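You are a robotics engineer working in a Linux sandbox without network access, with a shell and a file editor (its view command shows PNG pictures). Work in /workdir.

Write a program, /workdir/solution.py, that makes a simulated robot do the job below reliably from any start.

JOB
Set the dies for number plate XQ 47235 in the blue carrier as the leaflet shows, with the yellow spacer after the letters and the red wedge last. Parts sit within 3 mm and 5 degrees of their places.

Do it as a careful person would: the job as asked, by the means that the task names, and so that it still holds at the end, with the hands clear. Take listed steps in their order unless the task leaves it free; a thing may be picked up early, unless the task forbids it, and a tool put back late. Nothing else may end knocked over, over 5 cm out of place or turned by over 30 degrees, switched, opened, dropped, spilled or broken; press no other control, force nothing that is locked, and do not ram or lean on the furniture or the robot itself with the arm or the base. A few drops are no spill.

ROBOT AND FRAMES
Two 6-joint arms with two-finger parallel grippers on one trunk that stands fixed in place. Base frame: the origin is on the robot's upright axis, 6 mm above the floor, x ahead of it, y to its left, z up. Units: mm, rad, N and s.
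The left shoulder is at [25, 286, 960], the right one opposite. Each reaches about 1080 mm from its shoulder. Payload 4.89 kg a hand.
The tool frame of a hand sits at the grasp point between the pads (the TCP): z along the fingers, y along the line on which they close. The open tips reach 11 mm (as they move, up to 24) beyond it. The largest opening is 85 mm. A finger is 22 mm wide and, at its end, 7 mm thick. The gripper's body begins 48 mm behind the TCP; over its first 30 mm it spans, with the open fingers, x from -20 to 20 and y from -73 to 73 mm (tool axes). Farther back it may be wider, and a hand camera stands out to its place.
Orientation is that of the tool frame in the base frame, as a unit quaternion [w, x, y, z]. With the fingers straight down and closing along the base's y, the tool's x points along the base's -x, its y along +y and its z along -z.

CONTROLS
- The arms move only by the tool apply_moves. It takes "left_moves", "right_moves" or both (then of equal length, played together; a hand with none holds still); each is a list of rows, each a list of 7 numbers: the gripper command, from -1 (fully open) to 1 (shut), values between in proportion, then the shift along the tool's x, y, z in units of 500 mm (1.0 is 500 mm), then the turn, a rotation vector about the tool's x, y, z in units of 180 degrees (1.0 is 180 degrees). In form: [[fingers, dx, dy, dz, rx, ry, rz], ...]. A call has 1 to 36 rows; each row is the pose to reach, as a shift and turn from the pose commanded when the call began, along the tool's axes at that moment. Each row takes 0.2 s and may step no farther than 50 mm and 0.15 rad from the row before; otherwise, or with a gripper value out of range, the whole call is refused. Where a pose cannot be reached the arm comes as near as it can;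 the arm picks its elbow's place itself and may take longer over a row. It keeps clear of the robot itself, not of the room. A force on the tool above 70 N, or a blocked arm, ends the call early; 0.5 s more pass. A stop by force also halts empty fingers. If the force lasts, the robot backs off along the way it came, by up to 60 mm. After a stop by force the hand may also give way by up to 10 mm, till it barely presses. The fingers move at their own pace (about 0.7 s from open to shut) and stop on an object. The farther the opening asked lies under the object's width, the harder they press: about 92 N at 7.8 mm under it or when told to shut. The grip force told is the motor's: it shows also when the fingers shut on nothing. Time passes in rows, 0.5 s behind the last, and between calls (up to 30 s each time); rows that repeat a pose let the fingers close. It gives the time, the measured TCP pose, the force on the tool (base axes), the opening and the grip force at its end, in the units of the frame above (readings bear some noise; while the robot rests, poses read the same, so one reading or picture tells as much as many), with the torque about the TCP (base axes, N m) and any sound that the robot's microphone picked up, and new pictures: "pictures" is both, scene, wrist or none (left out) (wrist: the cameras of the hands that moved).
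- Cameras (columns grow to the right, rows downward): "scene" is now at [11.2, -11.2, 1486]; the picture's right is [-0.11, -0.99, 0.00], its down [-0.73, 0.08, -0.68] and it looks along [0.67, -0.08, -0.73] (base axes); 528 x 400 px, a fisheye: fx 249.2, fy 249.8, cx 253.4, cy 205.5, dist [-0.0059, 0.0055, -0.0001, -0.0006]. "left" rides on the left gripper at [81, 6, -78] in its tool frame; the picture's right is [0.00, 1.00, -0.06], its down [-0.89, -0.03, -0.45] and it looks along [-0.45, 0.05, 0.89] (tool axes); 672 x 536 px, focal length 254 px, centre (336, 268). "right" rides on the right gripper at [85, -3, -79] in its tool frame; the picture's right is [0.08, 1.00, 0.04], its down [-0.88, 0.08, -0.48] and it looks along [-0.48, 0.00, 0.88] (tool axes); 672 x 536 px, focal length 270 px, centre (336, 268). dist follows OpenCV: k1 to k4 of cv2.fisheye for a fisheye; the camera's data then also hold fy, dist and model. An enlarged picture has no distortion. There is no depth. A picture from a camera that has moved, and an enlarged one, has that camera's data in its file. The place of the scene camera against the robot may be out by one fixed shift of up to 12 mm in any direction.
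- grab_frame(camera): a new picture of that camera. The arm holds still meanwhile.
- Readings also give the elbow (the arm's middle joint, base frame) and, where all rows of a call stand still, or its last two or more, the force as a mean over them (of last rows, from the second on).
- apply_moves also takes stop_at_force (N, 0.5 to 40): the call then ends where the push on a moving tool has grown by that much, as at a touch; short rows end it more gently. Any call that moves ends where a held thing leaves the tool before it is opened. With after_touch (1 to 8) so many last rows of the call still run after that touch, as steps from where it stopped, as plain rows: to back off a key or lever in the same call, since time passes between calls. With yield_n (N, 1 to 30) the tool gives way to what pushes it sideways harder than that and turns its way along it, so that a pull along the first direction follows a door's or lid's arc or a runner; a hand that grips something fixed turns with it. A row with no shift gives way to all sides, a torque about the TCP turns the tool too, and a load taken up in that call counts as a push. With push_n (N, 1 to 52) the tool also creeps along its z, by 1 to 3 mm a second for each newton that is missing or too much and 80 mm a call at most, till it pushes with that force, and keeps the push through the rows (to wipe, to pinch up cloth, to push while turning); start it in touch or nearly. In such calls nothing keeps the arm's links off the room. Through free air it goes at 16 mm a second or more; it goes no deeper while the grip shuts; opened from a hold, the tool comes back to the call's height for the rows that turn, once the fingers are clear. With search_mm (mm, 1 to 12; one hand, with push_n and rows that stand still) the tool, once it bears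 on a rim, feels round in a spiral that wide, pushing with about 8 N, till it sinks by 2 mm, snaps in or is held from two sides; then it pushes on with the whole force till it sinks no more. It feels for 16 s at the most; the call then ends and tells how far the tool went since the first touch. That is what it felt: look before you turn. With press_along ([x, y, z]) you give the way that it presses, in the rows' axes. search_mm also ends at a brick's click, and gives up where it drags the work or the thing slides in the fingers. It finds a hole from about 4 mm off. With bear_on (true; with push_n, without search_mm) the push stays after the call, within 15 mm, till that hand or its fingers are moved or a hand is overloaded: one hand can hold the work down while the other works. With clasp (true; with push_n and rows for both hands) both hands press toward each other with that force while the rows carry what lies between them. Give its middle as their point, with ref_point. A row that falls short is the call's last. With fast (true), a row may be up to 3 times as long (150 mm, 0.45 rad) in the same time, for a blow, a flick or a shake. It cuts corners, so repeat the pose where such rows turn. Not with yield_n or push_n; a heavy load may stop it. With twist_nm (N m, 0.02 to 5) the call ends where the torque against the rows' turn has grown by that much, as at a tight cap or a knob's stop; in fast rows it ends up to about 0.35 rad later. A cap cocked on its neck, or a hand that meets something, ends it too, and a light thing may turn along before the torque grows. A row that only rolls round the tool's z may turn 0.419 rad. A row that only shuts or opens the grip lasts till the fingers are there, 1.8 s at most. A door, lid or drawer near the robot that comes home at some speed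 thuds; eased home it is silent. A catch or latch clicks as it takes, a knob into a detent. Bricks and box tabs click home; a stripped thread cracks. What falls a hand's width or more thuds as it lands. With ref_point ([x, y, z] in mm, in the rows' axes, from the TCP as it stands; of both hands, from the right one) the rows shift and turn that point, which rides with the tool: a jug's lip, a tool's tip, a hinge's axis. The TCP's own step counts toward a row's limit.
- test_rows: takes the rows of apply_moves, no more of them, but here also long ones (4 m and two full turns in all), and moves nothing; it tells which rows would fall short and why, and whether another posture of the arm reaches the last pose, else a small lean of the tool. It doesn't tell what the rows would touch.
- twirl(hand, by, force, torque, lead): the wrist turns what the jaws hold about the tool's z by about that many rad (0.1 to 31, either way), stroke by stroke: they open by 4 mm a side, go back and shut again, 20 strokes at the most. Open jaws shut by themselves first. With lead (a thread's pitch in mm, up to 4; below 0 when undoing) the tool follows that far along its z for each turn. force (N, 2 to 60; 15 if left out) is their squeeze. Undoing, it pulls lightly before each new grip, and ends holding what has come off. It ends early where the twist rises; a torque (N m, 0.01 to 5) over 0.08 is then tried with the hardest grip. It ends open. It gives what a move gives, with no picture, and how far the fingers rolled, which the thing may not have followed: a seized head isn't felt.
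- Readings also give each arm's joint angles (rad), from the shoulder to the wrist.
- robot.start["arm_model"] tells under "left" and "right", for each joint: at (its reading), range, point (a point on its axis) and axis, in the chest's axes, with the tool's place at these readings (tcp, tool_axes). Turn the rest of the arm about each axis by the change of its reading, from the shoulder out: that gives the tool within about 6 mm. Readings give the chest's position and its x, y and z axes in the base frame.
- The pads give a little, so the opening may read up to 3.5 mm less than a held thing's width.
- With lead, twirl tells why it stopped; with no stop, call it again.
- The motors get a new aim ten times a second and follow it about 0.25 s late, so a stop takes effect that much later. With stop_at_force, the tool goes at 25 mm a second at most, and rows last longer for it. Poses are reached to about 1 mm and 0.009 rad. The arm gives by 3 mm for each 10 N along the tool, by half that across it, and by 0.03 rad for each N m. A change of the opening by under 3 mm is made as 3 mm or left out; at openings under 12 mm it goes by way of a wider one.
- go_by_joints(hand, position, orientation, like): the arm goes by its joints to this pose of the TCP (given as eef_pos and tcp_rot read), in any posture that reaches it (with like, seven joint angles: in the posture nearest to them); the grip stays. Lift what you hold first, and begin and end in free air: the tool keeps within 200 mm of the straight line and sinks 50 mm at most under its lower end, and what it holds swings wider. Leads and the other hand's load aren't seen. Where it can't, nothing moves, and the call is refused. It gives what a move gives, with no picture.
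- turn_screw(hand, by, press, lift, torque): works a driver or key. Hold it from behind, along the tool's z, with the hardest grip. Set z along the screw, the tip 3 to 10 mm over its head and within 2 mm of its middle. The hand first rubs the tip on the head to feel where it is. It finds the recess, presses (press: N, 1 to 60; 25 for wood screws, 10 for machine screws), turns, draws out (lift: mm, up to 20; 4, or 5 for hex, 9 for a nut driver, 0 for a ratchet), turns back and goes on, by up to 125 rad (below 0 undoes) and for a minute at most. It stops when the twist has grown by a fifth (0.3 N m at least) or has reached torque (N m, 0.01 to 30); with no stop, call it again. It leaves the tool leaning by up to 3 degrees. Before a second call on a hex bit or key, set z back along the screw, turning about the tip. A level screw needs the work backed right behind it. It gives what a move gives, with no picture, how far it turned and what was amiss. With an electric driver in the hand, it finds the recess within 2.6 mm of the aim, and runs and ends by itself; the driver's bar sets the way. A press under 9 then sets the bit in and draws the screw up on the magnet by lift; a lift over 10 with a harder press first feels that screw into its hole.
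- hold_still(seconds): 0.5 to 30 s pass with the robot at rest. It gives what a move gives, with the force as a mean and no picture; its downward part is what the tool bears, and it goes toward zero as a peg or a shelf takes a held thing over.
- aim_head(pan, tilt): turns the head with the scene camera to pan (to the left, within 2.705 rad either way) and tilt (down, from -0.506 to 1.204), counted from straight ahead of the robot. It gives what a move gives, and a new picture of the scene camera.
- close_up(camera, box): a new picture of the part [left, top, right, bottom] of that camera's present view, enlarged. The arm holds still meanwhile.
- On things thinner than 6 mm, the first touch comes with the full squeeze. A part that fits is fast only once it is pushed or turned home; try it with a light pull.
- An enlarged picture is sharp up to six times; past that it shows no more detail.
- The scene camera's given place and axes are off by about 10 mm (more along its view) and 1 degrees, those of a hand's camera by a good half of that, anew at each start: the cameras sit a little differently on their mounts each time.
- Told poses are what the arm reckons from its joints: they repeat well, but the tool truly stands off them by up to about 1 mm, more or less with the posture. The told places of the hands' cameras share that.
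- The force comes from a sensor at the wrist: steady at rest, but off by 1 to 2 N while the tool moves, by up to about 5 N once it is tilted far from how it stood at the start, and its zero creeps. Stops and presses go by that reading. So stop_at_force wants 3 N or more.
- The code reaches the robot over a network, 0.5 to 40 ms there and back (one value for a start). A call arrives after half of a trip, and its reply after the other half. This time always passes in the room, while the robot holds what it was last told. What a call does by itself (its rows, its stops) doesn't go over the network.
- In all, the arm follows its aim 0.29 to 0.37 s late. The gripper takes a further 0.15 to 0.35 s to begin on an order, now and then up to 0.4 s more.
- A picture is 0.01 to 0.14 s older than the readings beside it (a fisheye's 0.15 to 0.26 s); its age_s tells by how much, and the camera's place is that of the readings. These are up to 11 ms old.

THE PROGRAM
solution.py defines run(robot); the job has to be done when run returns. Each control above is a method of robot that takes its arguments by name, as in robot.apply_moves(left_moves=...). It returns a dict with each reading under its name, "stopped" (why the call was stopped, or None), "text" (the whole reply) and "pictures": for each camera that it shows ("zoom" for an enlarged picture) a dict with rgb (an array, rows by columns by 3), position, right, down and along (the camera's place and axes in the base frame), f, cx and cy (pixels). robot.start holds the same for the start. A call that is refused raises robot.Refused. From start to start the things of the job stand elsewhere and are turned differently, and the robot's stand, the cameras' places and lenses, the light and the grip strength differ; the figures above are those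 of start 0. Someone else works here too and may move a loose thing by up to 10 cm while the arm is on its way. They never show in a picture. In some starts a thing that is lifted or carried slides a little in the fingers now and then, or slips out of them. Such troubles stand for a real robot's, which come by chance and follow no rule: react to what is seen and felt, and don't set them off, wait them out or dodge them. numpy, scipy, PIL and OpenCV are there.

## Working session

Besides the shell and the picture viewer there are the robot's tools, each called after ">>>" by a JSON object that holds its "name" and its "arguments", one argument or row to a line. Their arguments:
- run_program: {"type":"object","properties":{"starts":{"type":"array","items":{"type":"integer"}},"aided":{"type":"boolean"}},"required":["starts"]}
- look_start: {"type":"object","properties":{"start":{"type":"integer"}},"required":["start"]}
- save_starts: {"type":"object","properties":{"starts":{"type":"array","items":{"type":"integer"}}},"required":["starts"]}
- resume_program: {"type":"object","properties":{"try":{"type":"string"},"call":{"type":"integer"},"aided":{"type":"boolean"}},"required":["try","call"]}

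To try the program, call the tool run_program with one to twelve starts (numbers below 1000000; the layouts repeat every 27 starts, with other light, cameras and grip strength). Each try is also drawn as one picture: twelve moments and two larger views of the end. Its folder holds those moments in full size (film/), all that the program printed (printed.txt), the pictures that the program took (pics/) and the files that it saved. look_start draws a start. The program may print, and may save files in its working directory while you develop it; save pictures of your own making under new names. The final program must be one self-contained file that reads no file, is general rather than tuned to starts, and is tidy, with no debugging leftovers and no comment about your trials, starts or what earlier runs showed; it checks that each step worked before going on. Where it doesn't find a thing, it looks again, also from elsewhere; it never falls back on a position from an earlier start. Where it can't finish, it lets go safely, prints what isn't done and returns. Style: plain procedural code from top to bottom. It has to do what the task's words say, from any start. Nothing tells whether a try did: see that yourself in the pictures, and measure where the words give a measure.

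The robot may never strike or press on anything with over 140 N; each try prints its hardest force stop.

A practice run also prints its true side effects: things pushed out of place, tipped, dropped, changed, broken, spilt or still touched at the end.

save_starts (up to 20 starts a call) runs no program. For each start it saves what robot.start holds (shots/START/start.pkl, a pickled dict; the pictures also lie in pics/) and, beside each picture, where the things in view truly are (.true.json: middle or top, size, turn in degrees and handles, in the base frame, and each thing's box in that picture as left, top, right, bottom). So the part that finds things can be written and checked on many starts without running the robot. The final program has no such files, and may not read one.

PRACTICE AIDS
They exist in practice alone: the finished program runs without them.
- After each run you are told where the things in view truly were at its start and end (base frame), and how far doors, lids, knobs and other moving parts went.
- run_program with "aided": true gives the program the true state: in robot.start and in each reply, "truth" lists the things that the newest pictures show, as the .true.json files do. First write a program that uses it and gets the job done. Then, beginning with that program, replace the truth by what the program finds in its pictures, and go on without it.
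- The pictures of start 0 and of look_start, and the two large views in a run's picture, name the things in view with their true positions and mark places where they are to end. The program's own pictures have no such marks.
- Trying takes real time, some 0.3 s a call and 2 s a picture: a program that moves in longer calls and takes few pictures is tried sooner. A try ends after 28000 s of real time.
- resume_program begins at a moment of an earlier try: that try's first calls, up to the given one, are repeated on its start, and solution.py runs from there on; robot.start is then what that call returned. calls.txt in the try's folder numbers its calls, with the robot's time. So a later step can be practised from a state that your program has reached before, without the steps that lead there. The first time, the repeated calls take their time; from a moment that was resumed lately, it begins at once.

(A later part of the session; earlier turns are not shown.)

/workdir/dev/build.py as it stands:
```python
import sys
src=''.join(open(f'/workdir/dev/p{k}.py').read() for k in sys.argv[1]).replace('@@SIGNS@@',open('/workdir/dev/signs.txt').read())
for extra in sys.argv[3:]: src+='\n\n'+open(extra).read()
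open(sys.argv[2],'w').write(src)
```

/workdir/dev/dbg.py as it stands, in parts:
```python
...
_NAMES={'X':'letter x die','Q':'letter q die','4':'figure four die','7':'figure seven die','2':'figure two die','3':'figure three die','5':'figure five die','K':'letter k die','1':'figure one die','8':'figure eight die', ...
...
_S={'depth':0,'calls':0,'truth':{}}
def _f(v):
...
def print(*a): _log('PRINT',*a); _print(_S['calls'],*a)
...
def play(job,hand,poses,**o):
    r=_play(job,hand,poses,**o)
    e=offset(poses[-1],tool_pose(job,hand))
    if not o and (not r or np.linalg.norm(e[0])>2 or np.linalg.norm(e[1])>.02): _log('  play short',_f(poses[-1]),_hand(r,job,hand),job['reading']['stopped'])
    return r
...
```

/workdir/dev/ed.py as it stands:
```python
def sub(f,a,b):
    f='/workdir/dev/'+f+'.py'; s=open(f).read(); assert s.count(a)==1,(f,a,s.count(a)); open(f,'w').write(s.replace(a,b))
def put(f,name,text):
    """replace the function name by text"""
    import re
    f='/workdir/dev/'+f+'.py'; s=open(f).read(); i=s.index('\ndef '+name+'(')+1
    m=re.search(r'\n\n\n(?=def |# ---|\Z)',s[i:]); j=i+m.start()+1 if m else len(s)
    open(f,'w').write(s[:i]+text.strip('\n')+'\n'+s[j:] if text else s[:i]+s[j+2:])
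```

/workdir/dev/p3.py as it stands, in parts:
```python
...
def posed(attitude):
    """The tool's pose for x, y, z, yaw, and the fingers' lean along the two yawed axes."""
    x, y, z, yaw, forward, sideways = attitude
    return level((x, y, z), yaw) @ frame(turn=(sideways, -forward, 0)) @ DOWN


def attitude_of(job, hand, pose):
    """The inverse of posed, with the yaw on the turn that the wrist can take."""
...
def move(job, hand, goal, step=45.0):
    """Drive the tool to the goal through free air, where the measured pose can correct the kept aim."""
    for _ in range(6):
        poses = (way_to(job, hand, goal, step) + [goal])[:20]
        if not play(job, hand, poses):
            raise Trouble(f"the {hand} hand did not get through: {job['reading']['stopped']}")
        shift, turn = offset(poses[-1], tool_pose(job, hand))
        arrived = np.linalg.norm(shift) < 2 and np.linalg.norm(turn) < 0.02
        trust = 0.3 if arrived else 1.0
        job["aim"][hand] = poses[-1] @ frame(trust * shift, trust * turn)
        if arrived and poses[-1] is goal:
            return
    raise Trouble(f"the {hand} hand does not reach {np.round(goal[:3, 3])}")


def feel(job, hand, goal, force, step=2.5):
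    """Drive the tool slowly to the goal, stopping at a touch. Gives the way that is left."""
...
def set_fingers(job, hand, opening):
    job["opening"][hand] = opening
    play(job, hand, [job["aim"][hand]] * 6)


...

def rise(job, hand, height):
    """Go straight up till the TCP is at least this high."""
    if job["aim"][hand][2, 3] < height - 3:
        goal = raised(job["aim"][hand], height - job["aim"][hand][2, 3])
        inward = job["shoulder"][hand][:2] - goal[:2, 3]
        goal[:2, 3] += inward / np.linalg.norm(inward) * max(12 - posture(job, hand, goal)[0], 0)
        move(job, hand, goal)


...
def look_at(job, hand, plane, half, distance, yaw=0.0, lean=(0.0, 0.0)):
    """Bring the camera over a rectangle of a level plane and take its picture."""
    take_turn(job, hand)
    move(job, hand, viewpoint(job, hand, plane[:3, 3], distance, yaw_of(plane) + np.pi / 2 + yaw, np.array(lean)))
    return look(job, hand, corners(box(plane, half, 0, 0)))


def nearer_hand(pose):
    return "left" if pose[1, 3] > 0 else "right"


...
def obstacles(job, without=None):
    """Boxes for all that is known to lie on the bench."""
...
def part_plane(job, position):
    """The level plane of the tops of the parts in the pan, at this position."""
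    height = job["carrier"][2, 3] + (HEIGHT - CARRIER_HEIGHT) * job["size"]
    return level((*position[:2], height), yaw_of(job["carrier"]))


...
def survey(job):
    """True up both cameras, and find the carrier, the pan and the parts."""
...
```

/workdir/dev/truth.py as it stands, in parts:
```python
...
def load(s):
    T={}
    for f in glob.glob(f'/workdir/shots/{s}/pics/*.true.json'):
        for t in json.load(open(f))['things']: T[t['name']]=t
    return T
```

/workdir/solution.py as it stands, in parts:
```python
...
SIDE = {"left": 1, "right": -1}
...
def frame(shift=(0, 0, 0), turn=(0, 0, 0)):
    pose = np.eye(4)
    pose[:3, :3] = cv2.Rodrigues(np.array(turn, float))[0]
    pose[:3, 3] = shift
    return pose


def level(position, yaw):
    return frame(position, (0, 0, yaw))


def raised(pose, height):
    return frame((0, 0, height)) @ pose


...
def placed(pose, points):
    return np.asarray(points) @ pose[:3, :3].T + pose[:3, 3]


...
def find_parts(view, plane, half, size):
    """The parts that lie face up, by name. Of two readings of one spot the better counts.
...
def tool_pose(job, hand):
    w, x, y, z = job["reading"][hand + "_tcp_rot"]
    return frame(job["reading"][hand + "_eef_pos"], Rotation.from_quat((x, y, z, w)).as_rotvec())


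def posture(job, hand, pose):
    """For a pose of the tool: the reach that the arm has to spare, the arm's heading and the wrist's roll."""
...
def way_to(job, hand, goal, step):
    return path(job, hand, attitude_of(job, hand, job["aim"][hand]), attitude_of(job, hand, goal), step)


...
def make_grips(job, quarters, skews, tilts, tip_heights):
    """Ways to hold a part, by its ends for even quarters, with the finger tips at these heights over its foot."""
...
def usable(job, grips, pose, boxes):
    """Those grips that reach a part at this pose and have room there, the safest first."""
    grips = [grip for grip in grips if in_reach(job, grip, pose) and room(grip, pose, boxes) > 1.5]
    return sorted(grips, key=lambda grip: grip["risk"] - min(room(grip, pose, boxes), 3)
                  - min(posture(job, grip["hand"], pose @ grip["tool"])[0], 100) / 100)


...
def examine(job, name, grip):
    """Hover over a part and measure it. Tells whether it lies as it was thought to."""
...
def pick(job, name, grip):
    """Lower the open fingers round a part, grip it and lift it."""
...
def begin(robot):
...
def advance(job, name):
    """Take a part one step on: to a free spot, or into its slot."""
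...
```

```bash
cd /workdir && awk '$1>=28 && $1<=146' runs/011_start1/log.txt | grep -v ' fit ->' | cut -c1-210
```

```text
 29  see_carrier  view#29 <867.4 -155.0 769.0 y-96.2 s0.0> -> <865.5 -144.1 756.7 y-95.5 s0.3> 
 29 true_cameras  -> True <875.2 -153.6 756.1 y-95.9 s0.0> size 0.9977 [ 0.5 -2.3 14.9] [-0.13, 0.03, -0.33] [10.1  8.4 -0.6] [-0.1, -0.25, 0.37] found/support 1.00/1.00 1.00/0.89 1.00/0.99 1.00/0.98 1.00/1.00 
 31 find_parts view#31 <868.4 -560.0 754.3 y-95.9 s0.0> (150 185) -> 4<754.8 -475.6 755.2 y29.6 s0.0> 2<875.2 -504.7 753.9 y75.0 s0.0> wedge<913.5 -607.7 749.3 y89.0 s0.0> 
 33 find_parts view#33 <896.1 -291.4 754.3 y-95.9 s0.0> (150 185) -> 8<891.5 -374.0 755.5 y-95.9 s0.0> 3<947.9 -272.1 753.5 y10.5 s0.0> 7<971.4 -414.2 754.5 y-111.7 s0.0> 
 35 find_parts view#35 <923.9 -22.9 754.3 y-95.9 s0.0> (150 185) -> X<794.1 -22.5 755.0 y-1.7 s0.0> K<854.2 68.0 751.9 y-96.0 s0.0> spacer<1004.2 29.3 755.0 y-17.4 s0.0> 1<937.6 59.2 752.0 y-95.9 s0.0> 5<1031.1
 38 find_parts view#38 <951.6 245.7 754.3 y-95.9 s0.0> (150 185) -> Q<900.7 136.0 754.5 y-56.0 s0.0> 5<1030.1 119.1 752.9 y10.3 s0.0> 
 38 measure_pan -> None <905.0 -156.6 736.3 y-95.9 s0.0> [814. 338.]
 38 plan  X -> ({right w53 m6.5 tilt-8.0 tcp[ 1.3  0.  12.6]} None) 
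 38 examine  X {right w53 m6.5 tilt-8.0 tcp[ 1.3  0.  12.6]}
 41  best_fit -> (<794.2 -22.1 754.0 y-1.6 s0.2> 0.96) X view#41 moved [ 0.   0.3 -1.1]
 41  best_fit -> (<794.2 -22.1 753.9 y-1.7 s0.0> 0.96) X view#41 moved [ 0.  -0.  -0.1]
 41 = -> True 
 41 pick  X {right w53 m6.5 tilt-8.0 tcp[ 1.3  0.  12.6]}
 43  feel  right <795.5 -22.2 766.5 y178.3 s8.0> -> 0.29 at <795.4 -21.9 766.5 y178.4 s7.9> F[-0.2, -0.3, -0.5] w66.0/0 
 44  set_fingers  right 42.68 -> None at <795.4 -21.9 766.6 y178.4 s7.9> F[-0.3, -0.3, -0.5] w52.4/51 
 45     TRUTH letter x die [794.0, -22.0, 759.0] -2.0 0 [749.0, 769.0]
 46     TRUTH letter x die [794.0, -22.0, 792.0] -2.0 0 [782.0, 802.0]
 46 insert  X {right w53 m6.5 tilt-8.0 tcp[ 1.3  0.  12.6]}
 47     TRUTH letter x die [802.0, -25.0, 747.0] -11.0 0 [736.0, 757.0]
 47    play short <884.6 -62.3 811.8 y84.1 s8.0> at <823.5 -34.8 811.9 y148.6 s8.0> F[-0.1, -0.1, -0.6] w43.2/0 stopped in row 4 (right hand): the held thing left the tool; the commanded pose is now the stopped
 47 PRINT Trying again: the right hand did not get through: stopped in row 4 (right hand): the held thing left the tool; the commanded pose is now the measured one.
 47 recover  X
 48  set_fingers  right 60.68 -> None at <823.4 -34.8 811.9 y148.6 s8.0> F[0.1, -0.3, -0.2] w61.2/0 
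 49  search_part  X [822.4 -34.1 799.3]
 51   find_parts view#51 <822.4 -34.1 754.3 y-95.9 s0.0> (130 130) -> K<854.1 67.9 752.1 y-96.0 s0.0> 1<937.5 59.1 752.1 y-95.9 s0.0> X<802.1 -25.0 754.0 y168.8 s0.0> 
 51 plan  X -> ({right w53 m6.5 tilt-8.0 tcp[ 1.3  0.  12.6]} None) 
 51 examine  X {right w53 m6.5 tilt-8.0 tcp[ 1.3  0.  12.6]}
 54  best_fit -> (<803.0 -24.7 756.4 y170.9 s6.1> 0.98) X view#54 moved [-0.8 -0.5  2.4]
 54 = -> False 
 54 plan  X -> ({right w53 m6.5 tilt-8.0 tcp[ 1.3  0.  12.6]} None) 
 54 examine  X {right w53 m6.5 tilt-8.0 tcp[ 1.3  0.  12.6]}
 57  best_fit -> (<802.6 -24.8 754.3 y-11.1 s0.2> 0.96) X view#57 moved [-0.1  0.4 -0.8]
 57  best_fit -> (<802.6 -24.8 754.2 y-11.2 s0.0> 0.96) X view#57 moved [ 0.  -0.  -0.1]
 57 = -> False 
 57 plan  X -> ({right w53 m6.5 tilt-8.0 tcp[ 1.3  0.  12.6]} None) 
 57 examine  X {right w53 m6.5 tilt-8.0 tcp[ 1.3  0.  12.6]}
 59  best_fit -> (<802.4 -24.5 754.2 y-11.2 s0.4> 0.97) X view#59 moved [-0.2  0.3 -0. ]
 59  best_fit -> (<802.5 -24.5 754.1 y-11.2 s0.0> 0.97) X view#59 moved [ 0.   0.  -0.1]
 59 = -> True 
 59 pick  X {right w53 m6.5 tilt-8.0 tcp[ 1.3  0.  12.6]}
 61  feel  right <803.8 -24.8 766.7 y168.8 s8.0> -> 0.20 at <803.9 -24.8 766.6 y168.8 s8.0> F[0.0, -0.1, -0.1] w66.0/0 
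 62  set_fingers  right 42.68 -> None at <803.9 -24.8 766.6 y168.7 s7.8> F[0.0, -0.1, 0.0] w52.4/51 
 63     TRUTH letter x die [802.0, -25.0, 759.0] -11.0 0 [748.0, 769.0]
 64     TRUTH letter x die [802.0, -25.0, 792.0] -11.0 0 [781.0, 802.0]
 64 insert  X {right w53 m6.5 tilt-8.0 tcp[ 1.3  0.  12.6]}
 65     TRUTH letter x die [885.0, -61.0, 792.0] -96.0 0 [781.0, 802.0]
 66   best_fit -> (<885.4 -61.1 799.0 y-96.1 s0.6> 0.95) X view#66 moved [0.2 0.5 0.2]
 66  measure_held  X {right w53 m6.5 tilt-7.5 tcp[ 1.1 -0.5 12.4]} -> (view#66 <885.4 -61.1 799.0 y-96.1 s0.6>) {right w53 m6.5 tilt-7.5 tcp[ 1.1 -0.5 12.4]}
 67     TRUTH letter x die [887.0, -31.0, 792.0] -96.0 0 [782.0, 802.0]
 68      TRUTH letter x die [888.0, -31.0, 761.0] -96.0 0 [751.0, 772.0]
 68  feel  right <887.8 -31.9 781.3 y84.1 s7.5> -> 0.35 at <887.5 -31.9 781.1 y83.9 s7.6> F[0.7, -0.6, -0.2] w52.4/51 
 69      TRUTH letter x die [889.0, -29.0, 761.0] -96.0 0 [751.0, 772.0]
 69  feel  right <888.1 -28.5 781.3 y84.1 s7.5> -> 1.46 at <888.4 -29.9 781.3 y84.0 s7.4> F[0.2, -3.4, 0.1] w52.4/51 
 70  feel  right <888.1 -28.5 775.3 y84.1 s7.5> -> 4.83 at <888.3 -30.0 779.9 y84.0 s7.5> F[0.7, -2.1, 0.6] w52.4/51 stopped in row 6 (right hand): the force on the tool changed by as much as was asked; the 
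 71  set_fingers  right 60.68 -> None at <888.5 -29.1 779.9 y84.0 s7.5> F[0.7, -1.2, -0.2] w61.6/0 
 72 inspect  right (X)
 74  seated  view#74 X -> True [-0.2  0.4  0. ]
 74 plan  Q -> ({left w53 m6.5 tilt-0.0 tcp[0.  0.  6.5]} <802.0 -54.5 754.3 y-5.9 s0.0>) 
 74 examine  Q {left w53 m6.5 tilt-0.0 tcp[0.  0.  6.5]}
 77  best_fit -> (<901.1 135.5 754.0 y-55.8 s0.4> 0.97) Q view#77 moved [ 0.6  0.2 -0.6]
 77  best_fit -> (<901.2 135.5 753.8 y-56.0 s0.0> 0.97) Q view#77 moved [ 0.1  0.  -0.1]
 77 = -> True 
 77 pick  Q {left w53 m6.5 tilt-0.0 tcp[0.  0.  6.5]}
 79  feel  left <901.2 135.5 760.3 y124.0 s0.0> -> 1.01 at <900.8 134.7 760.8 y123.8 s0.2> F[0.5, 0.4, 1.3] w66.4/0 
 80  set_fingers  left 42.68 -> None at <900.7 134.7 761.0 y123.8 s0.2> F[-0.5, 0.4, 2.5] w52.4/56 
 81     TRUTH letter q die [900.0, 136.0, 759.0] -56.0 0 [748.0, 769.0]
 82     TRUTH letter q die [900.0, 136.0, 792.0] -56.0 0 [781.0, 802.0]
 82 set_down  Q {left w53 m6.5 tilt-0.0 tcp[0.  0.  6.5]} <802.0 -54.5 754.3 y-5.9 s0.0>
 83     TRUTH letter q die [801.0, -54.0, 791.0] -6.0 0 [781.0, 802.0]
 84      TRUTH letter q die [801.0, -54.0, 747.0] -6.0 0 [736.0, 757.0]
 84  feel  left <802.0 -54.5 756.8 y174.1 s0.0> -> 4.10 at <802.5 -54.7 760.9 y174.2 s0.1> F[0.8, 0.0, 1.8] w52.4/56 stopped in row 20 (left hand): the force on the tool changed by as much as was asked; the 
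 85  set_fingers  left 60.68 -> None at <802.5 -54.7 760.9 y174.2 s0.1> F[0.3, 0.1, 1.4] w61.6/0 
 86 plan  Q -> ({right w53 m6.5 tilt-0.0 tcp[ 0.   0.  11.3]} None) 
 86 examine  Q {right w53 m6.5 tilt-0.0 tcp[ 0.   0.  11.3]}
 90  best_fit -> (<801.7 -54.0 753.8 y-5.7 s0.3> 0.97) Q view#90 moved [-0.3  0.4 -0.6]
 90  best_fit -> (<801.7 -54.0 753.9 y-5.7 s0.0> 0.97) Q view#90 moved [-0.   0.   0.1]
 90 = -> True 
 90 pick  Q {right w53 m6.5 tilt-0.0 tcp[ 0.   0.  11.3]}
 92  feel  right <801.7 -54.0 765.2 y174.3 s0.0> -> 0.61 at <802.2 -53.8 764.9 y174.6 s0.2> F[0.5, -0.9, 0.3] w65.6/0 
 93  set_fingers  right 42.68 -> None at <802.2 -53.8 765.1 y174.6 s0.2> F[0.5, -1.2, 0.9] w52.4/55 
 94     TRUTH letter q die [801.0, -54.0, 759.0] -5.0 0 [748.0, 769.0]
 95     TRUTH letter q die [801.0, -54.0, 792.0] -5.0 0 [782.0, 803.0]
 95 insert  Q {right w53 m6.5 tilt-0.0 tcp[ 0.   0.  11.3]}
 96     TRUTH letter q die [882.0, -91.0, 792.0] -96.0 0 [782.0, 803.0]
 97   best_fit -> (<882.0 -91.2 799.6 y-96.0 s0.3> 0.92) Q view#97 moved [-0.6  0.2  0.4]
 97  measure_held  Q {right w53 m6.5 tilt0.1 tcp[ 0.5 -0.2 10.9]} -> (view#97 <882.0 -91.2 799.6 y-96.0 s0.3>) {right w53 m6.5 tilt0.1 tcp[ 0.5 -0.2 10.9]}
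 98     TRUTH letter q die [884.0, -62.0, 791.0] -96.0 0 [781.0, 802.0]
 99      TRUTH letter q die [885.0, -62.0, 761.0] -96.0 0 [751.0, 772.0]
 99  feel  right <884.6 -62.7 779.8 y84.0 s0.1> -> 0.39 at <884.6 -62.8 779.4 y84.0 s0.4> F[0.2, -0.5, -0.5] w52.4/54 
100      TRUTH letter q die [885.0, -60.0, 762.0] -96.0 1 [751.0, 772.0]
100  feel  right <885.0 -59.2 779.8 y84.0 s0.1> -> 1.30 at <885.4 -60.4 780.1 y84.1 s0.6> F[-1.5, -3.6, -0.3] w52.4/54 
101      TRUTH letter q die [885.0, -60.0, 760.0] -96.0 1 [750.0, 771.0]
101  feel  right <885.0 -59.2 773.8 y84.0 s0.1> -> 4.76 at <885.3 -60.3 778.4 y84.1 s0.5> F[-2.1, -3.5, -0.3] w52.4/54 stopped in row 6 (right hand): the force on the tool changed by as much as was asked; the 
102  set_fingers  right 60.68 -> None at <885.7 -59.5 778.4 y84.1 s0.2> F[-0.4, -1.1, -0.1] w61.6/0 
103 inspect  right (X Q)
105  seated  view#105 X -> True [-0.1  0.4  0. ]
105  seated  view#105 Q -> True [-0.3  0.3  0. ]
105 plan  spacer -> ({left w53 m6.5 tilt-30.0 tcp[-4.7  0.7  9.2]} <799.9 -74.4 754.3 y-5.9 s0.0>) 
105 examine  spacer {left w53 m6.5 tilt-30.0 tcp[-4.7  0.7  9.2]}
106    play short <510.2 -420.2 1050.1 y180.0 s0.0> at <508.5 -419.2 1047.2 y180.0 s0.6> F[-0.1, -0.8, -1.1] w61.6/0  None
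110  best_fit -> (<1005.5 29.3 753.9 y-17.5 s0.2> 1.00) spacer view#110 moved [ 1.2  0.5 -1.1]
110  best_fit -> (<1005.5 29.3 753.9 y-17.5 s0.0> 1.00) spacer view#110 moved [-0. -0.  0.]
110 = -> True 
110 pick  spacer {left w53 m6.5 tilt-30.0 tcp[-4.7  0.7  9.2]}
112  feel  left <1001.2 31.5 763.2 y-26.5 s30.0> -> 0.63 at <1001.5 31.0 763.5 y-26.4 s29.9> F[1.2, 1.0, 0.7] w65.6/0 
113      TRUTH seal spacer [1003.0, 30.0, 746.0] 154.0 0 [736.0, 755.0]
113  set_fingers  left 42.68 -> None at <1001.3 30.8 764.2 y-26.4 s30.0> F[1.4, 1.8, 2.9] w52.8/54 
114     TRUTH seal spacer [1003.0, 30.0, 756.0] 154.0 1 [747.0, 765.0]
115     TRUTH seal spacer [1003.0, 30.0, 790.0] 154.0 1 [781.0, 799.0]
115 set_down  spacer {left w53 m6.5 tilt-30.0 tcp[-4.7  0.7  9.2]} <799.9 -74.4 754.3 y-5.9 s0.0>
116     TRUTH seal spacer [756.0, 63.0, 789.0] -4.0 1 [779.0, 798.0]
117     TRUTH seal spacer [758.0, 55.0, 789.0] -17.0 1 [780.0, 798.0]
117    play short <789.1 -50.6 808.4 y16.8 s30.0> at <758.9 54.4 808.0 y162.7 s29.5> F[0.1, -2.0, 0.9] w52.8/55  None
118     TRUTH seal spacer [757.0, 53.0, 789.0] -20.0 1 [780.0, 798.0]
118    play short <790.6 -56.5 808.4 y8.3 s29.9> at <758.3 52.0 807.7 y158.9 s29.3> F[-0.4, -1.4, 1.1] w52.8/55  None
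119     TRUTH seal spacer [756.0, 51.0, 788.0] -24.0 1 [779.0, 798.0]
119    play short <792.0 -61.8 808.4 y0.9 s29.9> at <757.7 50.1 807.4 y154.8 s29.1> F[-0.7, -1.3, 1.4] w52.8/55  None
120     TRUTH seal spacer [757.0, 46.0, 788.0] -32.0 2 [779.0, 798.0]
120    play short <791.9 -62.0 808.3 y0.5 s29.9> at <757.3 45.5 807.0 y147.4 s28.8> F[-0.2, -1.4, 0.6] w52.8/55  None
121     TRUTH seal spacer [795.0, -67.0, 789.0] 173.0 1 [780.0, 799.0]
121 PRINT Trying again: the left hand does not reach [795. -73. 808.].
121 recover  spacer
123     TRUTH seal spacer [797.0, -74.0, 789.0] 166.0 0 [780.0, 798.0]
124      TRUTH seal spacer [798.0, -74.0, 745.0] 166.0 0 [736.0, 754.0]
124  feel  left <795.3 -73.2 748.3 y-14.9 s30.1> -> 15.87 at <795.8 -73.1 764.2 y-14.8 s30.3> F[0.3, 2.0, 2.1] w52.8/54 stopped in row 21 (left hand): the force on the tool changed by as much as was asked; the 
125  set_fingers  left 60.68 -> None at <795.8 -73.1 764.3 y-14.8 s30.3> F[0.3, 2.0, 1.0] w61.6/0 
126  search_part  spacer [799.9 -74.4 754.3]
129     play short <510.2 419.8 1050.1 y180.0 s0.0> at <511.3 419.1 1052.1 y179.9 s0.4> F[0.7, -0.1, 0.7] w61.6/0  None
132   find_parts view#132 <799.9 -74.4 754.3 y-95.9 s0.0> (130 130) -> X<888.9 -28.9 766.1 y-95.9 s0.0> spacer<797.4 -73.8 754.2 y-14.1 s0.0> Q<885.7 -59.9 766.1 y-95.9 s0.0> 
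132 plan  spacer -> ({right w53 m6.5 tilt-0.0 tcp[ 0.   0.  11.3]} None) 
132 examine  spacer {right w53 m6.5 tilt-0.0 tcp[ 0.   0.  11.3]}
134  best_fit -> (<797.9 -73.3 754.5 y-14.0 s0.2> 1.00) spacer view#134 moved [0.3 0.6 0.3]
134  best_fit -> (<797.9 -73.3 754.5 y-14.0 s0.0> 1.00) spacer view#134 moved [ 0. -0. -0.]
134 = -> True 
134 pick  spacer {right w53 m6.5 tilt-0.0 tcp[ 0.   0.  11.3]}
136  feel  right <797.9 -73.3 765.8 y166.0 s0.0> -> 0.78 at <798.3 -73.8 766.3 y165.9 s0.1> F[0.1, -0.8, -0.1] w65.6/0 
137  set_fingers  right 42.68 -> None at <798.2 -73.8 766.5 y165.9 s0.1> F[0.3, -0.3, 0.5] w52.4/54 
138     TRUTH seal spacer [798.0, -74.0, 757.0] 166.0 0 [748.0, 766.0]
139     TRUTH seal spacer [797.0, -74.0, 790.0] 166.0 0 [781.0, 798.0]
139 insert  spacer {right w53 m6.5 tilt-0.0 tcp[ 0.   0.  11.3]}
140     TRUTH seal spacer [805.0, -72.0, 752.0] -6.0 90 [736.0, 768.0]
140    play short <885.1 -59.6 810.5 y-95.9 s0.0> at <847.1 -66.2 810.5 y-139.0 s0.1> F[-0.5, -0.7, -0.3] w42.4/0 stopped in row 8 (right hand): the held thing left the tool; the commanded pose is now the stopp
140 PRINT Trying again: the right hand did not get through: stopped in row 8 (right hand): the held thing left the tool; the commanded pose is now the measured one.
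140 recover  spacer
141  set_fingers  right 60.68 -> None at <847.1 -66.3 810.5 y-139.0 s0.1> F[-0.5, -0.7, -0.2] w60.4/0 
142  search_part  spacer [847.1 -66.2 799.2]
144   find_parts view#144 <847.1 -66.2 754.3 y-95.9 s0.0> (130 130) -> X<889.7 -28.4 763.8 y-96.0 s0.0> Q<885.9 -59.7 765.7 y-95.7 s0.0> 
146   find_parts view#146 <847.1 -66.2 754.3 y-95.9 s0.0> (130 130) -> Q<886.0 -59.6 765.5 y-95.8 s0.0> X<889.9 -27.8 763.0 y-96.0 s0.0> 
```

```bash
cd /workdir && sed -n 114,123p runs/011_start1/calls.txt; cat > dev/resume.py <<'E'
# ---- development only: helpers for resumed tries
def P(s):
    v=s.strip('<>').split(); return level([float(x) for x in v[:3]],np.radians(float(v[3][1:])))
def resumed(robot,run,start):
    first=_pickle.load(open(f'/workdir/shots/{start}/start.pkl','rb')); now=robot.start
    robot.start=first; job=begin(robot); job['reading']=now
    B=_pickle.load(open(f'/workdir/runs/{run:03d}_start{start}/cal.pkl','rb'))
    job['size'],job['carrier']=B['size'],B['carrier']
    for h in SIDE:
        job['bias'][h]=B[h]; job['aim'][h]=tool_pose(job,h); job['opening'][h]=min(now[h+'_gripper_width'],85)-(10 if now[h+'_finger_force']>20 else 0)
    return job
E
cat > /tmp/x.py <<'E'
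def _run(robot):
    job=resumed(robot,11,1)
    tool=job['aim']['left']; g=np.linalg.inv(P('<1005.5 29.3 799.2 y-17.5 s>'))@tool
    goal=P('<799.9 -74.4 799.2 y-5.9 s>')@g
    poses=way_to(job,'left',goal,30)
    print(len(poses))
    for k in range(0,len(poses),6):
        play(job,'left',poses[k:k+6]); r=job['reading']
        print(_f(poses[k:k+6][-1]),_f(tool_pose(job,'left')),np.round(posture(job,'left',poses[k:k+6][-1]),2).tolist(),r['left_joint angles'],[l for l in r['text'].split('\n') if not l.startswith(('left_','right_','time','chest','head'))])
E
python3 dev/build.py 12345 solution.py dev/dbg.py dev/resume.py /tmp/x.py
```

```text
114 216.6 s apply_moves
115 218.1 s apply_moves
116 222.8 s apply_moves
117 224.0 s apply_moves
118 224.9 s apply_moves
119 225.8 s apply_moves
120 226.9 s apply_moves
121 231.6 s apply_moves
122 232.8 s apply_moves
123 233.9 s apply_moves
```

>>> {"name": "resume_program", "arguments": {
  "try": "011_start1",
  "call": 115
}}

```text
start 1: the program ran to its end; ended at 233 s after 8 calls; force stops 0; side effects: die spacer is still touched; picture: runs/012_start1/film.png
truly, at the start (base frame, mm): letter x die middle [794.0, -22.0, 747.0], turned -2.0 degrees; letter q die middle [901.0, 136.0, 747.0], turned -56.0 degrees; seal spacer middle [1005.0, 30.0, 745.0], turned 163.0 degrees; figure four die middle [755.0, -475.0, 747.0], turned 30.0 degrees; figure seven die middle [972.0, -414.0, 747.0], turned -112.0 degrees; figure two die middle [876.0, -505.0, 747.0], turned 75.0 degrees; figure three die middle [948.0, -272.0, 747.0], turned 11.0 degrees; figure five die middle [1029.0, 120.0, 747.0], turned 10.0 degrees; locking wedge middle [914.0, -607.0, 749.0], turned -91.0 degrees; letter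 k die middle [854.0, 68.0, 747.0], turned -96.0 degrees; figure one die middle [937.0, 59.0, 747.0], turned -96.0 degrees; die carrier middle [875.0, -153.0, 746.0], turned -96.0 degrees; die pan middle [905.0, -156.0, 738.0], turned -96.0 degrees
truly, at the end (base frame, mm): letter x die middle [889.0, -29.0, 760.0], turned -96.0 degrees; letter q die middle [885.0, -60.0, 760.0], turned -96.0 degrees; seal spacer middle [797.0, -73.0, 788.0], turned 166.0 degrees; figure four die middle [755.0, -475.0, 747.0], turned 30.0 degrees; figure seven die middle [972.0, -414.0, 747.0], turned -112.0 degrees; figure two die middle [876.0, -505.0, 747.0], turned 75.0 degrees; figure three die middle [948.0, -272.0, 747.0], turned 11.0 degrees; figure five die middle [1029.0, 120.0, 747.0], turned 10.0 degrees; locking wedge middle [914.0, -607.0, 749.0], turned -91.0 degrees; die carrier middle [875.0, -153.0, 746.0], turned -96.0 degrees; die pan middle [905.0, -156.0, 738.0], turned -96.0 degrees; letter k die middle [854.0, 68.0, 747.0], turned -96.0 degrees; figure one die middle [937.0, 59.0, 747.0], turned -96.0 degrees; figure eight die middle [892.0, -374.0, 747.0], turned -96.0 degrees; die leaflet middle [1209.0, -243.0, 864.0], turned -95.0 degrees
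0 44
1 <928.5 40.2 808.4 y-73.9 s29.9> <927.9 40.7 808.1 y-73.8 s30.1> [47.78, -0.15, -2.06] [0.152, 1.192, 0.0, 0.7, 2.129, 1.098, 2.061] ["left joints allow a turn about the tool's z of: [5.061, -0.873]"]
2 <855.5 49.6 808.4 y-121.4 s29.9> <854.5 49.8 807.7 y-121.8 s29.7> [21.18, -0.15, -1.12] [0.154, 1.246, 0.0, 0.469, 1.496, 1.096, 1.117] ["left joints allow a turn about the tool's z of: [4.189, -1.92]"]
3 <782.6 59.0 808.4 y-168.9 s29.9> <781.8 59.9 807.7 y-168.8 s29.7> [2.48, -0.23, -0.38] [0.232, 1.347, 0.0, 0.199, 1.066, 1.365, 0.375] ["left joints allow a turn about the tool's z of: [3.316, -2.618]"]
4 <739.5 52.6 808.4 y143.6 s29.9> <739.4 53.3 807.7 y143.7 s29.8> [15.77, -0.36, 0.24] [0.365, 1.239, 0.0, 0.412, 1.152, 1.709, -0.236] ["left joints allow a turn about the tool's z of: [2.793, -3.142]"]
5 <756.4 14.7 808.4 y96.1 s29.9> <755.9 15.4 807.5 y96.3 s30.3> [35.75, -0.49, 0.91] [0.487, 1.171, 0.0, 0.602, 1.466, 2.007, -0.908] ["left joints allow a turn about the tool's z of: [2.094, -3.84]"]
6 <773.2 -23.2 808.4 y48.5 s29.9> <772.7 -22.4 807.4 y48.6 s30.2> [98.43, -0.54, 1.79] [0.538, 1.03, 0.0, 1.0, 2.142, 2.086, -1.785] ["left joints allow a turn about the tool's z of: [1.222, -4.712]"]
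7 <790.1 -61.1 808.4 y1.0 s29.9> <789.5 -60.6 807.2 y1.0 s30.3> [140.7, -0.5, 2.69] [0.497, 0.983, 0.0, 1.199, 2.653, 1.82, -2.688] ["left joints allow a turn about the tool's z of: [0.349, -5.76]"]
8 <795.7 -73.7 808.4 y-14.8 s29.9> <795.5 -72.7 807.3 y-15.3 s30.2> [143.27, -0.47, 2.96] [0.468, 0.984, 0.0, 1.208, 2.712, 1.676, -2.967] ["left joints allow a turn about the tool's z of: [0.0, -5.934]"]
8 real 18 s
```

```bash
cd /workdir && PYTHONPATH=dev python3 - <<'E'
from ed import *
put('p3','path','''
def drawn_in(job, hand, pose, spare):
    """The pose, shifted towards the shoulder as far as it takes for the arm to have this much reach to spare."""
    for _ in range(2):
        left_over, heading, _ = posture(job, hand, pose)
        pose = frame(np.array([np.cos(heading), np.sin(heading), 0]) * min(left_over - spare, 0)) @ pose
    return pose


def path(job, hand, goal, step):
    """Poses that lead the tool to the goal: straight, except where the arm would come near its full stretch."""
    start, end = (attitude_of(job, hand, pose) for pose in (job["aim"][hand], goal))
    first, last = (min(posture(job, hand, pose)[0], 20) for pose in (job["aim"][hand], goal))
    way = end - start
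    count = int(np.ceil(max(np.linalg.norm(way[:3]) / step, (abs(way[3]) + np.linalg.norm(way[4:])) / 0.14, 1)))
    while True:
        poses = [drawn_in(job, hand, posed(start + way * share), first + (last - first) * share)
                 for share in np.linspace(0, 1, count + 1)]
        if np.linalg.norm(np.diff(np.array(poses)[:, :3, 3], axis=0), axis=1).max() < 48:
            return poses[1:]
        count += 1
''')
put('p3','way_to','')
s=open('dev/p3.py').read().replace('way_to(','path('); open('dev/p3.py','w').write(s)
put('p3','rise','''
def rise(job, hand, height):
    """Go straight up till the TCP is at least this high."""
    if job["aim"][hand][2, 3] < height - 3:
        move(job, hand, drawn_in(job, hand, raised(job["aim"][hand], height - job["aim"][hand][2, 3]), 12))
''')
sub('p3','''np.linalg.norm(shift) < 2 and np.linalg.norm(turn) < 0.02''','''np.linalg.norm(shift) < 2.5 and np.linalg.norm(turn) < 0.025''')
put('p3','scan','''
def scan(job, position, half, distance, lean=(0.0, 0.0)):
    """Look at a patch of the bench and note the parts that lie face up in it."""
    plane = part_plane(job, position)
    view = look_at(job, nearer_hand(plane), plane, np.add(half, 20), distance, 0.0, lean)
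    for name, pose in find_parts(view, plane, half, job["size"]).items():
        if name not in job["set"]:
            job["parts"][name] = pose
    return view
''')
E
cat > dev/drops.py <<'E'
LEANS=((0,0),(0.55,0),(0,0.5),(0,-0.5))
def _views(job,name,rng,tag):
    job['robot'].grab_frame(camera='scene')
    t=_S['truth'][_NAMES[name]]; pos=np.array(t['centre'])+rng.uniform(-45,45,3)
    job['parts'].pop(name,None); views=[scan(job,pos,(130,130),300,lean) for lean in LEANS]
    t=_S['truth'][_NAMES[name]]
    for v in views: v['rgb']=np.uint8(v['rgb'])
    _pickle.dump({'views':views,'name':name,'truth':t,'pos':pos,'job':{k:v for k,v in job.items() if k not in('robot','reading')}},open(f'drop{tag}.pkl','wb'))
    print(tag,name,t['centre'],t['yaw'],t['tilt'],_f(job['parts'].get(name)))
    if name not in job['parts']: job['parts'][name]=level(np.add(t['centre'],(0,0,9)),np.radians(t['yaw']))
def _drop(job,name,uv,yaw,tilt,height):
    for _ in range(3):
        direct=make_grips(job,(0,2),(0,),(15,),(6,))
        grip=usable(job,direct,job['parts'][name],obstacles(job,name)) or usable(job,make_grips(job,(0,2),(0,),(0,-10),(9,)),job['parts'][name],obstacles(job,name))
        spot=placed(job['carrier'],(*uv,height)); grip=[g for g in grip if g['hand']==nearer_hand(frame(spot))] or grip; grip=grip[0]
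        if examine(job,name,grip): break
    pick(job,name,grip); h=grip['hand']; rise(job,h,spot[2]+60)
    goal=posed((*spot,np.radians(yaw),np.radians(tilt),0))
    move(job,h,drawn_in(job,h,raised(goal,60),20)); feel(job,h,drawn_in(job,h,goal,20),8,4); set_fingers(job,h,70); job['held']=None; rise(job,h,spot[2]+80)
def _run(robot):
    job=begin(robot); survey(job); rng=np.random.default_rng(1)
    for n in ('X','Q'):
        while n not in job['set']: advance(job,n)
    for k,(name,uv,yaw,tilt,height) in enumerate((('4',(60,-85),170,-55,25),('wedge',(-40,-90),200,-55,30),('7',(10,-45),160,-50,55),('2',(-95,-30),180,-10,50),('3',(90,10),140,-40,40),('spacer',(150,-60),190,-60,70),('5',(-170,-70),220,-60,70),('K',(-20,15),100,-20,40),('8',(230,-80),180,-62,90))):
        try:
            _drop(job,name,uv,yaw,tilt,height); _views(job,name,rng,k)
        except Exception as e: print(name,repr(e))
E
python3 dev/build.py 12345 solution.py dev/dbg.py dev/resume.py dev/drops.py; python3 -c "import solution"; python3 dev/t3.py 2 4 5 7 8 | cut -c1-200
```

```text
2 [812. -82. 760.] 0.3s
   
   X:r w53 m6 tilt-0 r-0.3 | Q:l w53 m6 tilt15 r1.5 | spacer:r w53 m6 tilt-0 r-0.3 | 4:l w53 m6 tilt-0 r-0.3 | 7:l w53 m6 tilt-0 r-0.3 | 2:r w53 m6 tilt-0 r-0.3 | 3:r w53 m6 tilt-0 r-0.3 | 5:l w53 m6 
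4 [794.  64. 759.] 0.3s
   
   X:l w53 m6 tilt-0 r-0.3 | Q:l w53 m6 tilt-0 r-0.3 | spacer:l w53 m6 tilt-0 r-0.3 | 4:r w53 m6 tilt-0 r-0.3 | 7:r w53 m6 tilt-0 r-0.3 | 2:r w53 m6 tilt-0 r-0.3 | 3:l w53 m6 tilt-0 r-0.3 | 5:r w53 m6
5 [806.   5. 760.] 1.5s
   spacer:r w31 m7 tilt-0 r-1.9 from[181. 101.  -2.] RELAY[151.  98.] r w52 m6 tilt-0 r-0.4
   X:r w52 m6 tilt-8 r0.6 | Q:l w52 m6 tilt-0 r-0.4 | 4:l w52 m6 tilt-0 r-0.4 | 7:r w52 m6 tilt-0 r-0.4 | 2:l w52 m6 tilt-0 r-0.4 | 3:l w52 m6 tilt-0 r-0.4 | 5:l w52 m6 tilt-22 r2.3 | wedge:r w52 m6 t
7 [765. 100. 768.] 0.3s
   
   X:l w55 m6 tilt-0 r-0.2 | Q:l w55 m6 tilt-0 r-0.2 | spacer:r w55 m6 tilt-8 r0.8 | 4:l w55 m6 tilt-0 r-0.2 | 7:l w55 m6 tilt-8 r0.8 | 2:r w55 m6 tilt-0 r-0.2 | 3:l w55 m6 tilt-0 r-0.2 | 5:r w55 m6 t
8 [791. -37. 773.] 1.8s
   3:l w52 m6 tilt10 r-0.7 from[-453.  192.   -7.] RELAY[ 66. -78.] r w52 m6 tilt-0 r-0.3
   X:r w52 m6 tilt-0 r-0.3 | Q:l w52 m6 tilt-0 r-0.3 | spacer:l w52 m6 tilt-0 r-0.3 | 4:l w52 m6 tilt-0 r-0.3 | 7:r w52 m6 tilt-0 r-0.3 | 2:r w52 m6 tilt-0 r-0.3 | 5:r w52 m6 tilt-0 r-0.3 | wedge:r w5
```

>>> {"name": "run_program", "arguments": {
  "starts": [2,7],
  "aided": true
}}

```text
start 2: the program ran to its end; ended at 471 s after 233 calls; force stops 0; side effects: die eight is still touched; picture: runs/013_start2/film.png
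truly, at the start (base frame, mm): letter x die middle [781.0, -335.0, 750.0], turned -47.0 degrees; letter q die middle [909.0, -2.0, 750.0], turned -43.0 degrees; seal spacer middle [851.0, -346.0, 748.0], turned 94.0 degrees; figure four die middle [811.0, 282.0, 750.0], turned 109.0 degrees; figure seven die middle [881.0, 350.0, 745.0], turned 179.0 degrees; figure two die middle [814.0, -511.0, 745.0], turned -98.0 degrees; figure three die middle [896.0, -129.0, 750.0], turned -11.0 degrees; figure five die middle [948.0, 161.0, 750.0], turned -53.0 degrees; locking wedge middle [908.0, -191.0, 756.0], turned -78.0 degrees; letter k die middle [776.0, 130.0, 750.0], turned -91.0 degrees; figure eight die middle [844.0, -294.0, 750.0], turned -91.0 degrees; die carrier middle [812.0, -82.0, 749.0], turned -91.0 degrees; figure one die middle [855.0, 128.0, 750.0], turned -91.0 degrees
truly, at the end (base frame, mm): letter x die middle [816.0, 44.0, 763.0], turned -92.0 degrees; letter q die middle [815.0, 13.0, 763.0], turned -92.0 degrees; seal spacer middle [736.0, -230.0, 748.0], turned 11.0 degrees; figure four die middle [746.0, -143.0, 756.0], turned 175.0 degrees; figure seven die middle [796.0, -71.0, 773.0], turned -1.0 degrees; figure two die middle [729.0, 17.0, 750.0], turned 22.0 degrees; figure three die middle [896.0, -130.0, 750.0], turned -12.0 degrees; figure five die middle [737.0, 103.0, 755.0], turned -5.0 degrees; locking wedge middle [923.0, -90.0, 753.0], turned 70.0 degrees; figure eight die middle [745.0, -312.0, 903.0], turned -172.0 degrees; die carrier middle [812.0, -82.0, 749.0], turned -91.0 degrees; die pan middle [840.0, -83.0, 741.0], turned -91.0 degrees
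100 0 4 [746.0, -143.0, 756.0] 175.0 33 <742.6 -143.7 761.1 y174.6 s32.4>
114 wedge Trouble('the right hand does not reach [724. -39. 849.]')
140 2 7 [793.0, -73.0, 773.0] -1.0 89 None
164 3 2 [729.0, 17.0, 750.0] 22.0 180 None
169 3 Trouble('the fingers met something on the way down to 3')
194 5 spacer [736.0, -230.0, 748.0] 11.0 180 None
218 6 5 [737.0, 103.0, 755.0] -4.0 90 None
218 K IndexError('list index out of range')
233 8 Trouble('the right hand does not reach [ 727. -309.  909.]')
233 real 481 s

start 7: the program ran to its end; ended at 117 s after 64 calls; force stops 0; side effects: none; picture: runs/013_start7/film.png
truly, at the start (base frame, mm): letter x die middle [664.0, 373.0, 758.0], turned -80.0 degrees; letter q die middle [755.0, 438.0, 758.0], turned 125.0 degrees; seal spacer middle [713.0, -220.0, 757.0], turned -46.0 degrees; figure four die middle [892.0, 274.0, 758.0], turned 4.0 degrees; figure seven die middle [897.0, 67.0, 758.0], turned 69.0 degrees; figure two die middle [712.0, -375.0, 753.0], turned 91.0 degrees; figure three die middle [812.0, 398.0, 758.0], turned 4.0 degrees; figure five die middle [871.0, -52.0, 758.0], turned -163.0 degrees; locking wedge middle [967.0, -381.0, 760.0], turned -32.0 degrees; letter k die middle [702.0, 315.0, 758.0], turned -85.0 degrees; figure one die middle [786.0, 322.0, 758.0], turned -85.0 degrees; die carrier middle [765.0, 100.0, 758.0], turned -85.0 degrees; die pan middle [795.0, 102.0, 749.0], turned -85.0 degrees
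truly, at the end (base frame, mm): letter x die middle [754.0, 231.0, 772.0], turned -85.0 degrees; letter q die middle [750.0, 443.0, 758.0], turned 102.0 degrees; seal spacer middle [713.0, -220.0, 757.0], turned -46.0 degrees; figure four die middle [892.0, 274.0, 758.0], turned 4.0 degrees; figure seven die middle [897.0, 67.0, 758.0], turned 69.0 degrees; figure two die middle [712.0, -375.0, 753.0], turned 91.0 degrees; figure three die middle [812.0, 398.0, 758.0], turned 4.0 degrees; figure five die middle [871.0, -52.0, 758.0], turned -163.0 degrees; locking wedge middle [967.0, -381.0, 760.0], turned -32.0 degrees; figure one die middle [786.0, 322.0, 758.0], turned -85.0 degrees; letter k die middle [702.0, 315.0, 758.0], turned -85.0 degrees; die carrier middle [765.0, 100.0, 758.0], turned -85.0 degrees; die pan middle [795.0, 102.0, 749.0], turned -85.0 degrees
64  line 1081, in advance
    pick(job, name, grip)
    ~~~~^^^^^^^^^^^^^^^^^
  File "solution.py", line 1146, in w
    try: r=fn(*a,**k)
           ~~^^^^^^^^
  File "solution.py", line 927, in pick
    move(job, hand, carried(job, pose) @ grip["tool"], 15)
    ~~~~^^^^^^^^^^^^^^^^^^^^^^^^^^^^^^^^^^^^^^^^^^^^^^^^^^
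  File "solution.py", line 549, in move
    raise Trouble(f"the {hand} hand did not get through: {job['reading']['stopped']}")
<run_path>.Trouble: the left hand did not get through: stopped in row 4 (left hand): the held thing left the tool; the commanded pose is now the measured one

64 real 122 s
```

```bash
cd /workdir && grep -E "play short|feel.*(7[0-9]|[1-9][0-9])\.[0-9]+ at" runs/013_start2/log.txt | cut -c1-200; awk '$1>=164 && $1<=169' runs/013_start2/log.txt | cut -c1-250; python3 -c "
import pickle
s=pickle.load(open('shots/0/start.pkl','rb'))
for k,v in s['arm_model']['right'].items(): print(k,v)
"; ls runs/013_start2/film
```

```text
 54     play short <815.7 45.3 777.0 y88.8 s0.4> at <816.0 43.2 782.0 y88.5 s0.6> F[-0.3, -0.5, -0.2] w61.6/0  None
 72     play short <814.8 16.5 779.9 y88.3 s15.0> at <814.9 14.4 784.3 y88.7 s15.1> F[0.2, -0.3, 0.3] w61.6/0  None
111   play short <723.7 -39.1 848.6 y20.0 s55.0> at <727.4 -42.8 848.6 y25.2 s53.7> F[0.1, -1.0, 0.2] w52.8/75  None
112   play short <723.7 -39.1 848.6 y20.0 s55.0> at <727.2 -42.6 848.4 y25.5 s53.9> F[-0.2, -1.5, 0.3] w52.8/76  None
113   play short <723.7 -39.1 848.6 y20.0 s55.0> at <727.3 -42.6 848.5 y25.5 s53.9> F[-0.6, -1.5, 0.4] w52.8/76  None
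114   play short <723.7 -39.1 848.6 y20.0 s55.0> at <726.6 -43.5 848.4 y25.5 s53.9> F[-0.2, -1.0, -0.1] w52.8/76  None
115    play short <566.2 -322.4 997.7 y139.8 s14.0> at <564.6 -321.1 998.6 y139.5 s13.5> F[-1.2, -0.9, -1.0] w52.8/75  None
169  feel  right <894.6 -128.6 767.6 y168.4 s15.0> -> 13.38 at <895.0 -128.7 781.0 y168.2 s15.3> F[-0.5, -1.6, 2.4] w66.5/0 stopped in row 11 (right hand): the force on the tool changed by as much as 
229   play short <727.0 -309.2 908.6 y-0.0 s62.0> at <730.1 -311.7 908.8 y5.1 s60.0> F[0.2, -0.8, 0.6] w52.8/72  None
230   play short <727.0 -309.2 908.6 y-0.0 s62.0> at <730.0 -311.6 908.4 y5.2 s60.0> F[-0.2, -0.9, 1.2] w52.8/71  None
231   play short <727.0 -309.2 908.6 y-0.0 s62.0> at <729.0 -311.6 908.3 y5.2 s60.4> F[0.0, -1.1, 0.7] w52.8/72  None
232   play short <727.0 -309.2 908.6 y-0.0 s62.0> at <729.1 -312.6 909.1 y5.5 s60.4> F[0.1, -0.9, 1.2] w52.8/72  None
233   play short <727.0 -309.2 908.6 y-0.0 s62.0> at <728.1 -312.6 908.9 y5.6 s60.8> F[-0.5, -0.6, 1.0] w52.8/72  None
164 find_parts view#164 <758.5 8.8 756.8 y-91.4 s0.0> (130 130) -> K<776.1 130.3 757.1 y-91.5 s0.0> X<815.7 44.1 770.9 y-91.4 s0.0> Q<815.1 12.5 770.0 y-91.3 s0.0> 
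164 PRINT 3 2 [729.0, 17.0, 750.0] 22.0 180 None
164 examine  3 {right w53 m6.5 tilt15.0 tcp[-2.5  0.  10.6]}
167  best_fit -> (<897.1 -129.2 757.0 y-11.6 s0.2> 0.97) 3 view#167 moved [0.2 0.4 0.7]
167  best_fit -> (<897.0 -129.1 757.0 y-11.6 s0.0> 0.97) 3 view#167 moved [-0.   0.   0.1]
167 = -> True 
167 pick  3 {right w53 m6.5 tilt15.0 tcp[-2.5  0.  10.6]}
169      TRUTH locking wedge [924.0, -88.0, 754.0] 70.0 111 [733.0, 775.0]
169  feel  right <894.6 -128.6 767.6 y168.4 s15.0> -> 13.38 at <895.0 -128.7 781.0 y168.2 s15.3> F[-0.5, -1.6, 2.4] w66.5/0 stopped in row 11 (right hand): the force on the tool changed by as much as was asked; the
169 PRINT 3 Trouble('the fingers met something on the way down to 3')
169 examine  spacer {right w53 m6.5 tilt15.0 tcp[-2.5  0.  10.6]}
at [-0.08552, 0.02897, 0.0, 1.7106, 1.74027, 1.57027, -0.08657]
range [[-2.96706, 2.96706], [-1.65806, 1.95477], [0.0, 0.0], [0.03491, 2.86234], [-1.15192, 4.76475], [-2.96706, 2.96706], [-3.05433, 3.05433]]
point [[60.0, -420.0, 0.0], [71.8, -282.5, 0.0], [71.8, -282.5, 0.0], [72.8, -414.1, 424.8], [457.9, -447.1, 359.0], [468.7, -320.6, 359.0], [568.4, -329.1, 259.1]]
axis [[0.0, 0.0, 1.0], [0.0855, 0.9963, 0.0], [0.0, 0.0, 0.0], [0.0855, 0.9963, 0.0], [-0.0855, -0.9963, 0.0], [-0.9963, 0.0855, -0.0008], [0.0009, 0.0005, -1.0]]
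slides [False, False, False, False, False, False, False]
tcp [568.6, -329.0, 117.0]
tool_axes [[-1.0, -0.001, -0.0009], [-0.001, 1.0, 0.0005], [0.0009, 0.0005, -1.0]]
00_0s.png
01_29s.png
02_60s.png
03_91s.png
04_117s.png
05_148s.png
06_174s.png
07_221s.png
08_274s.png
09_333s.png
10_400s.png
11_471s.png
```

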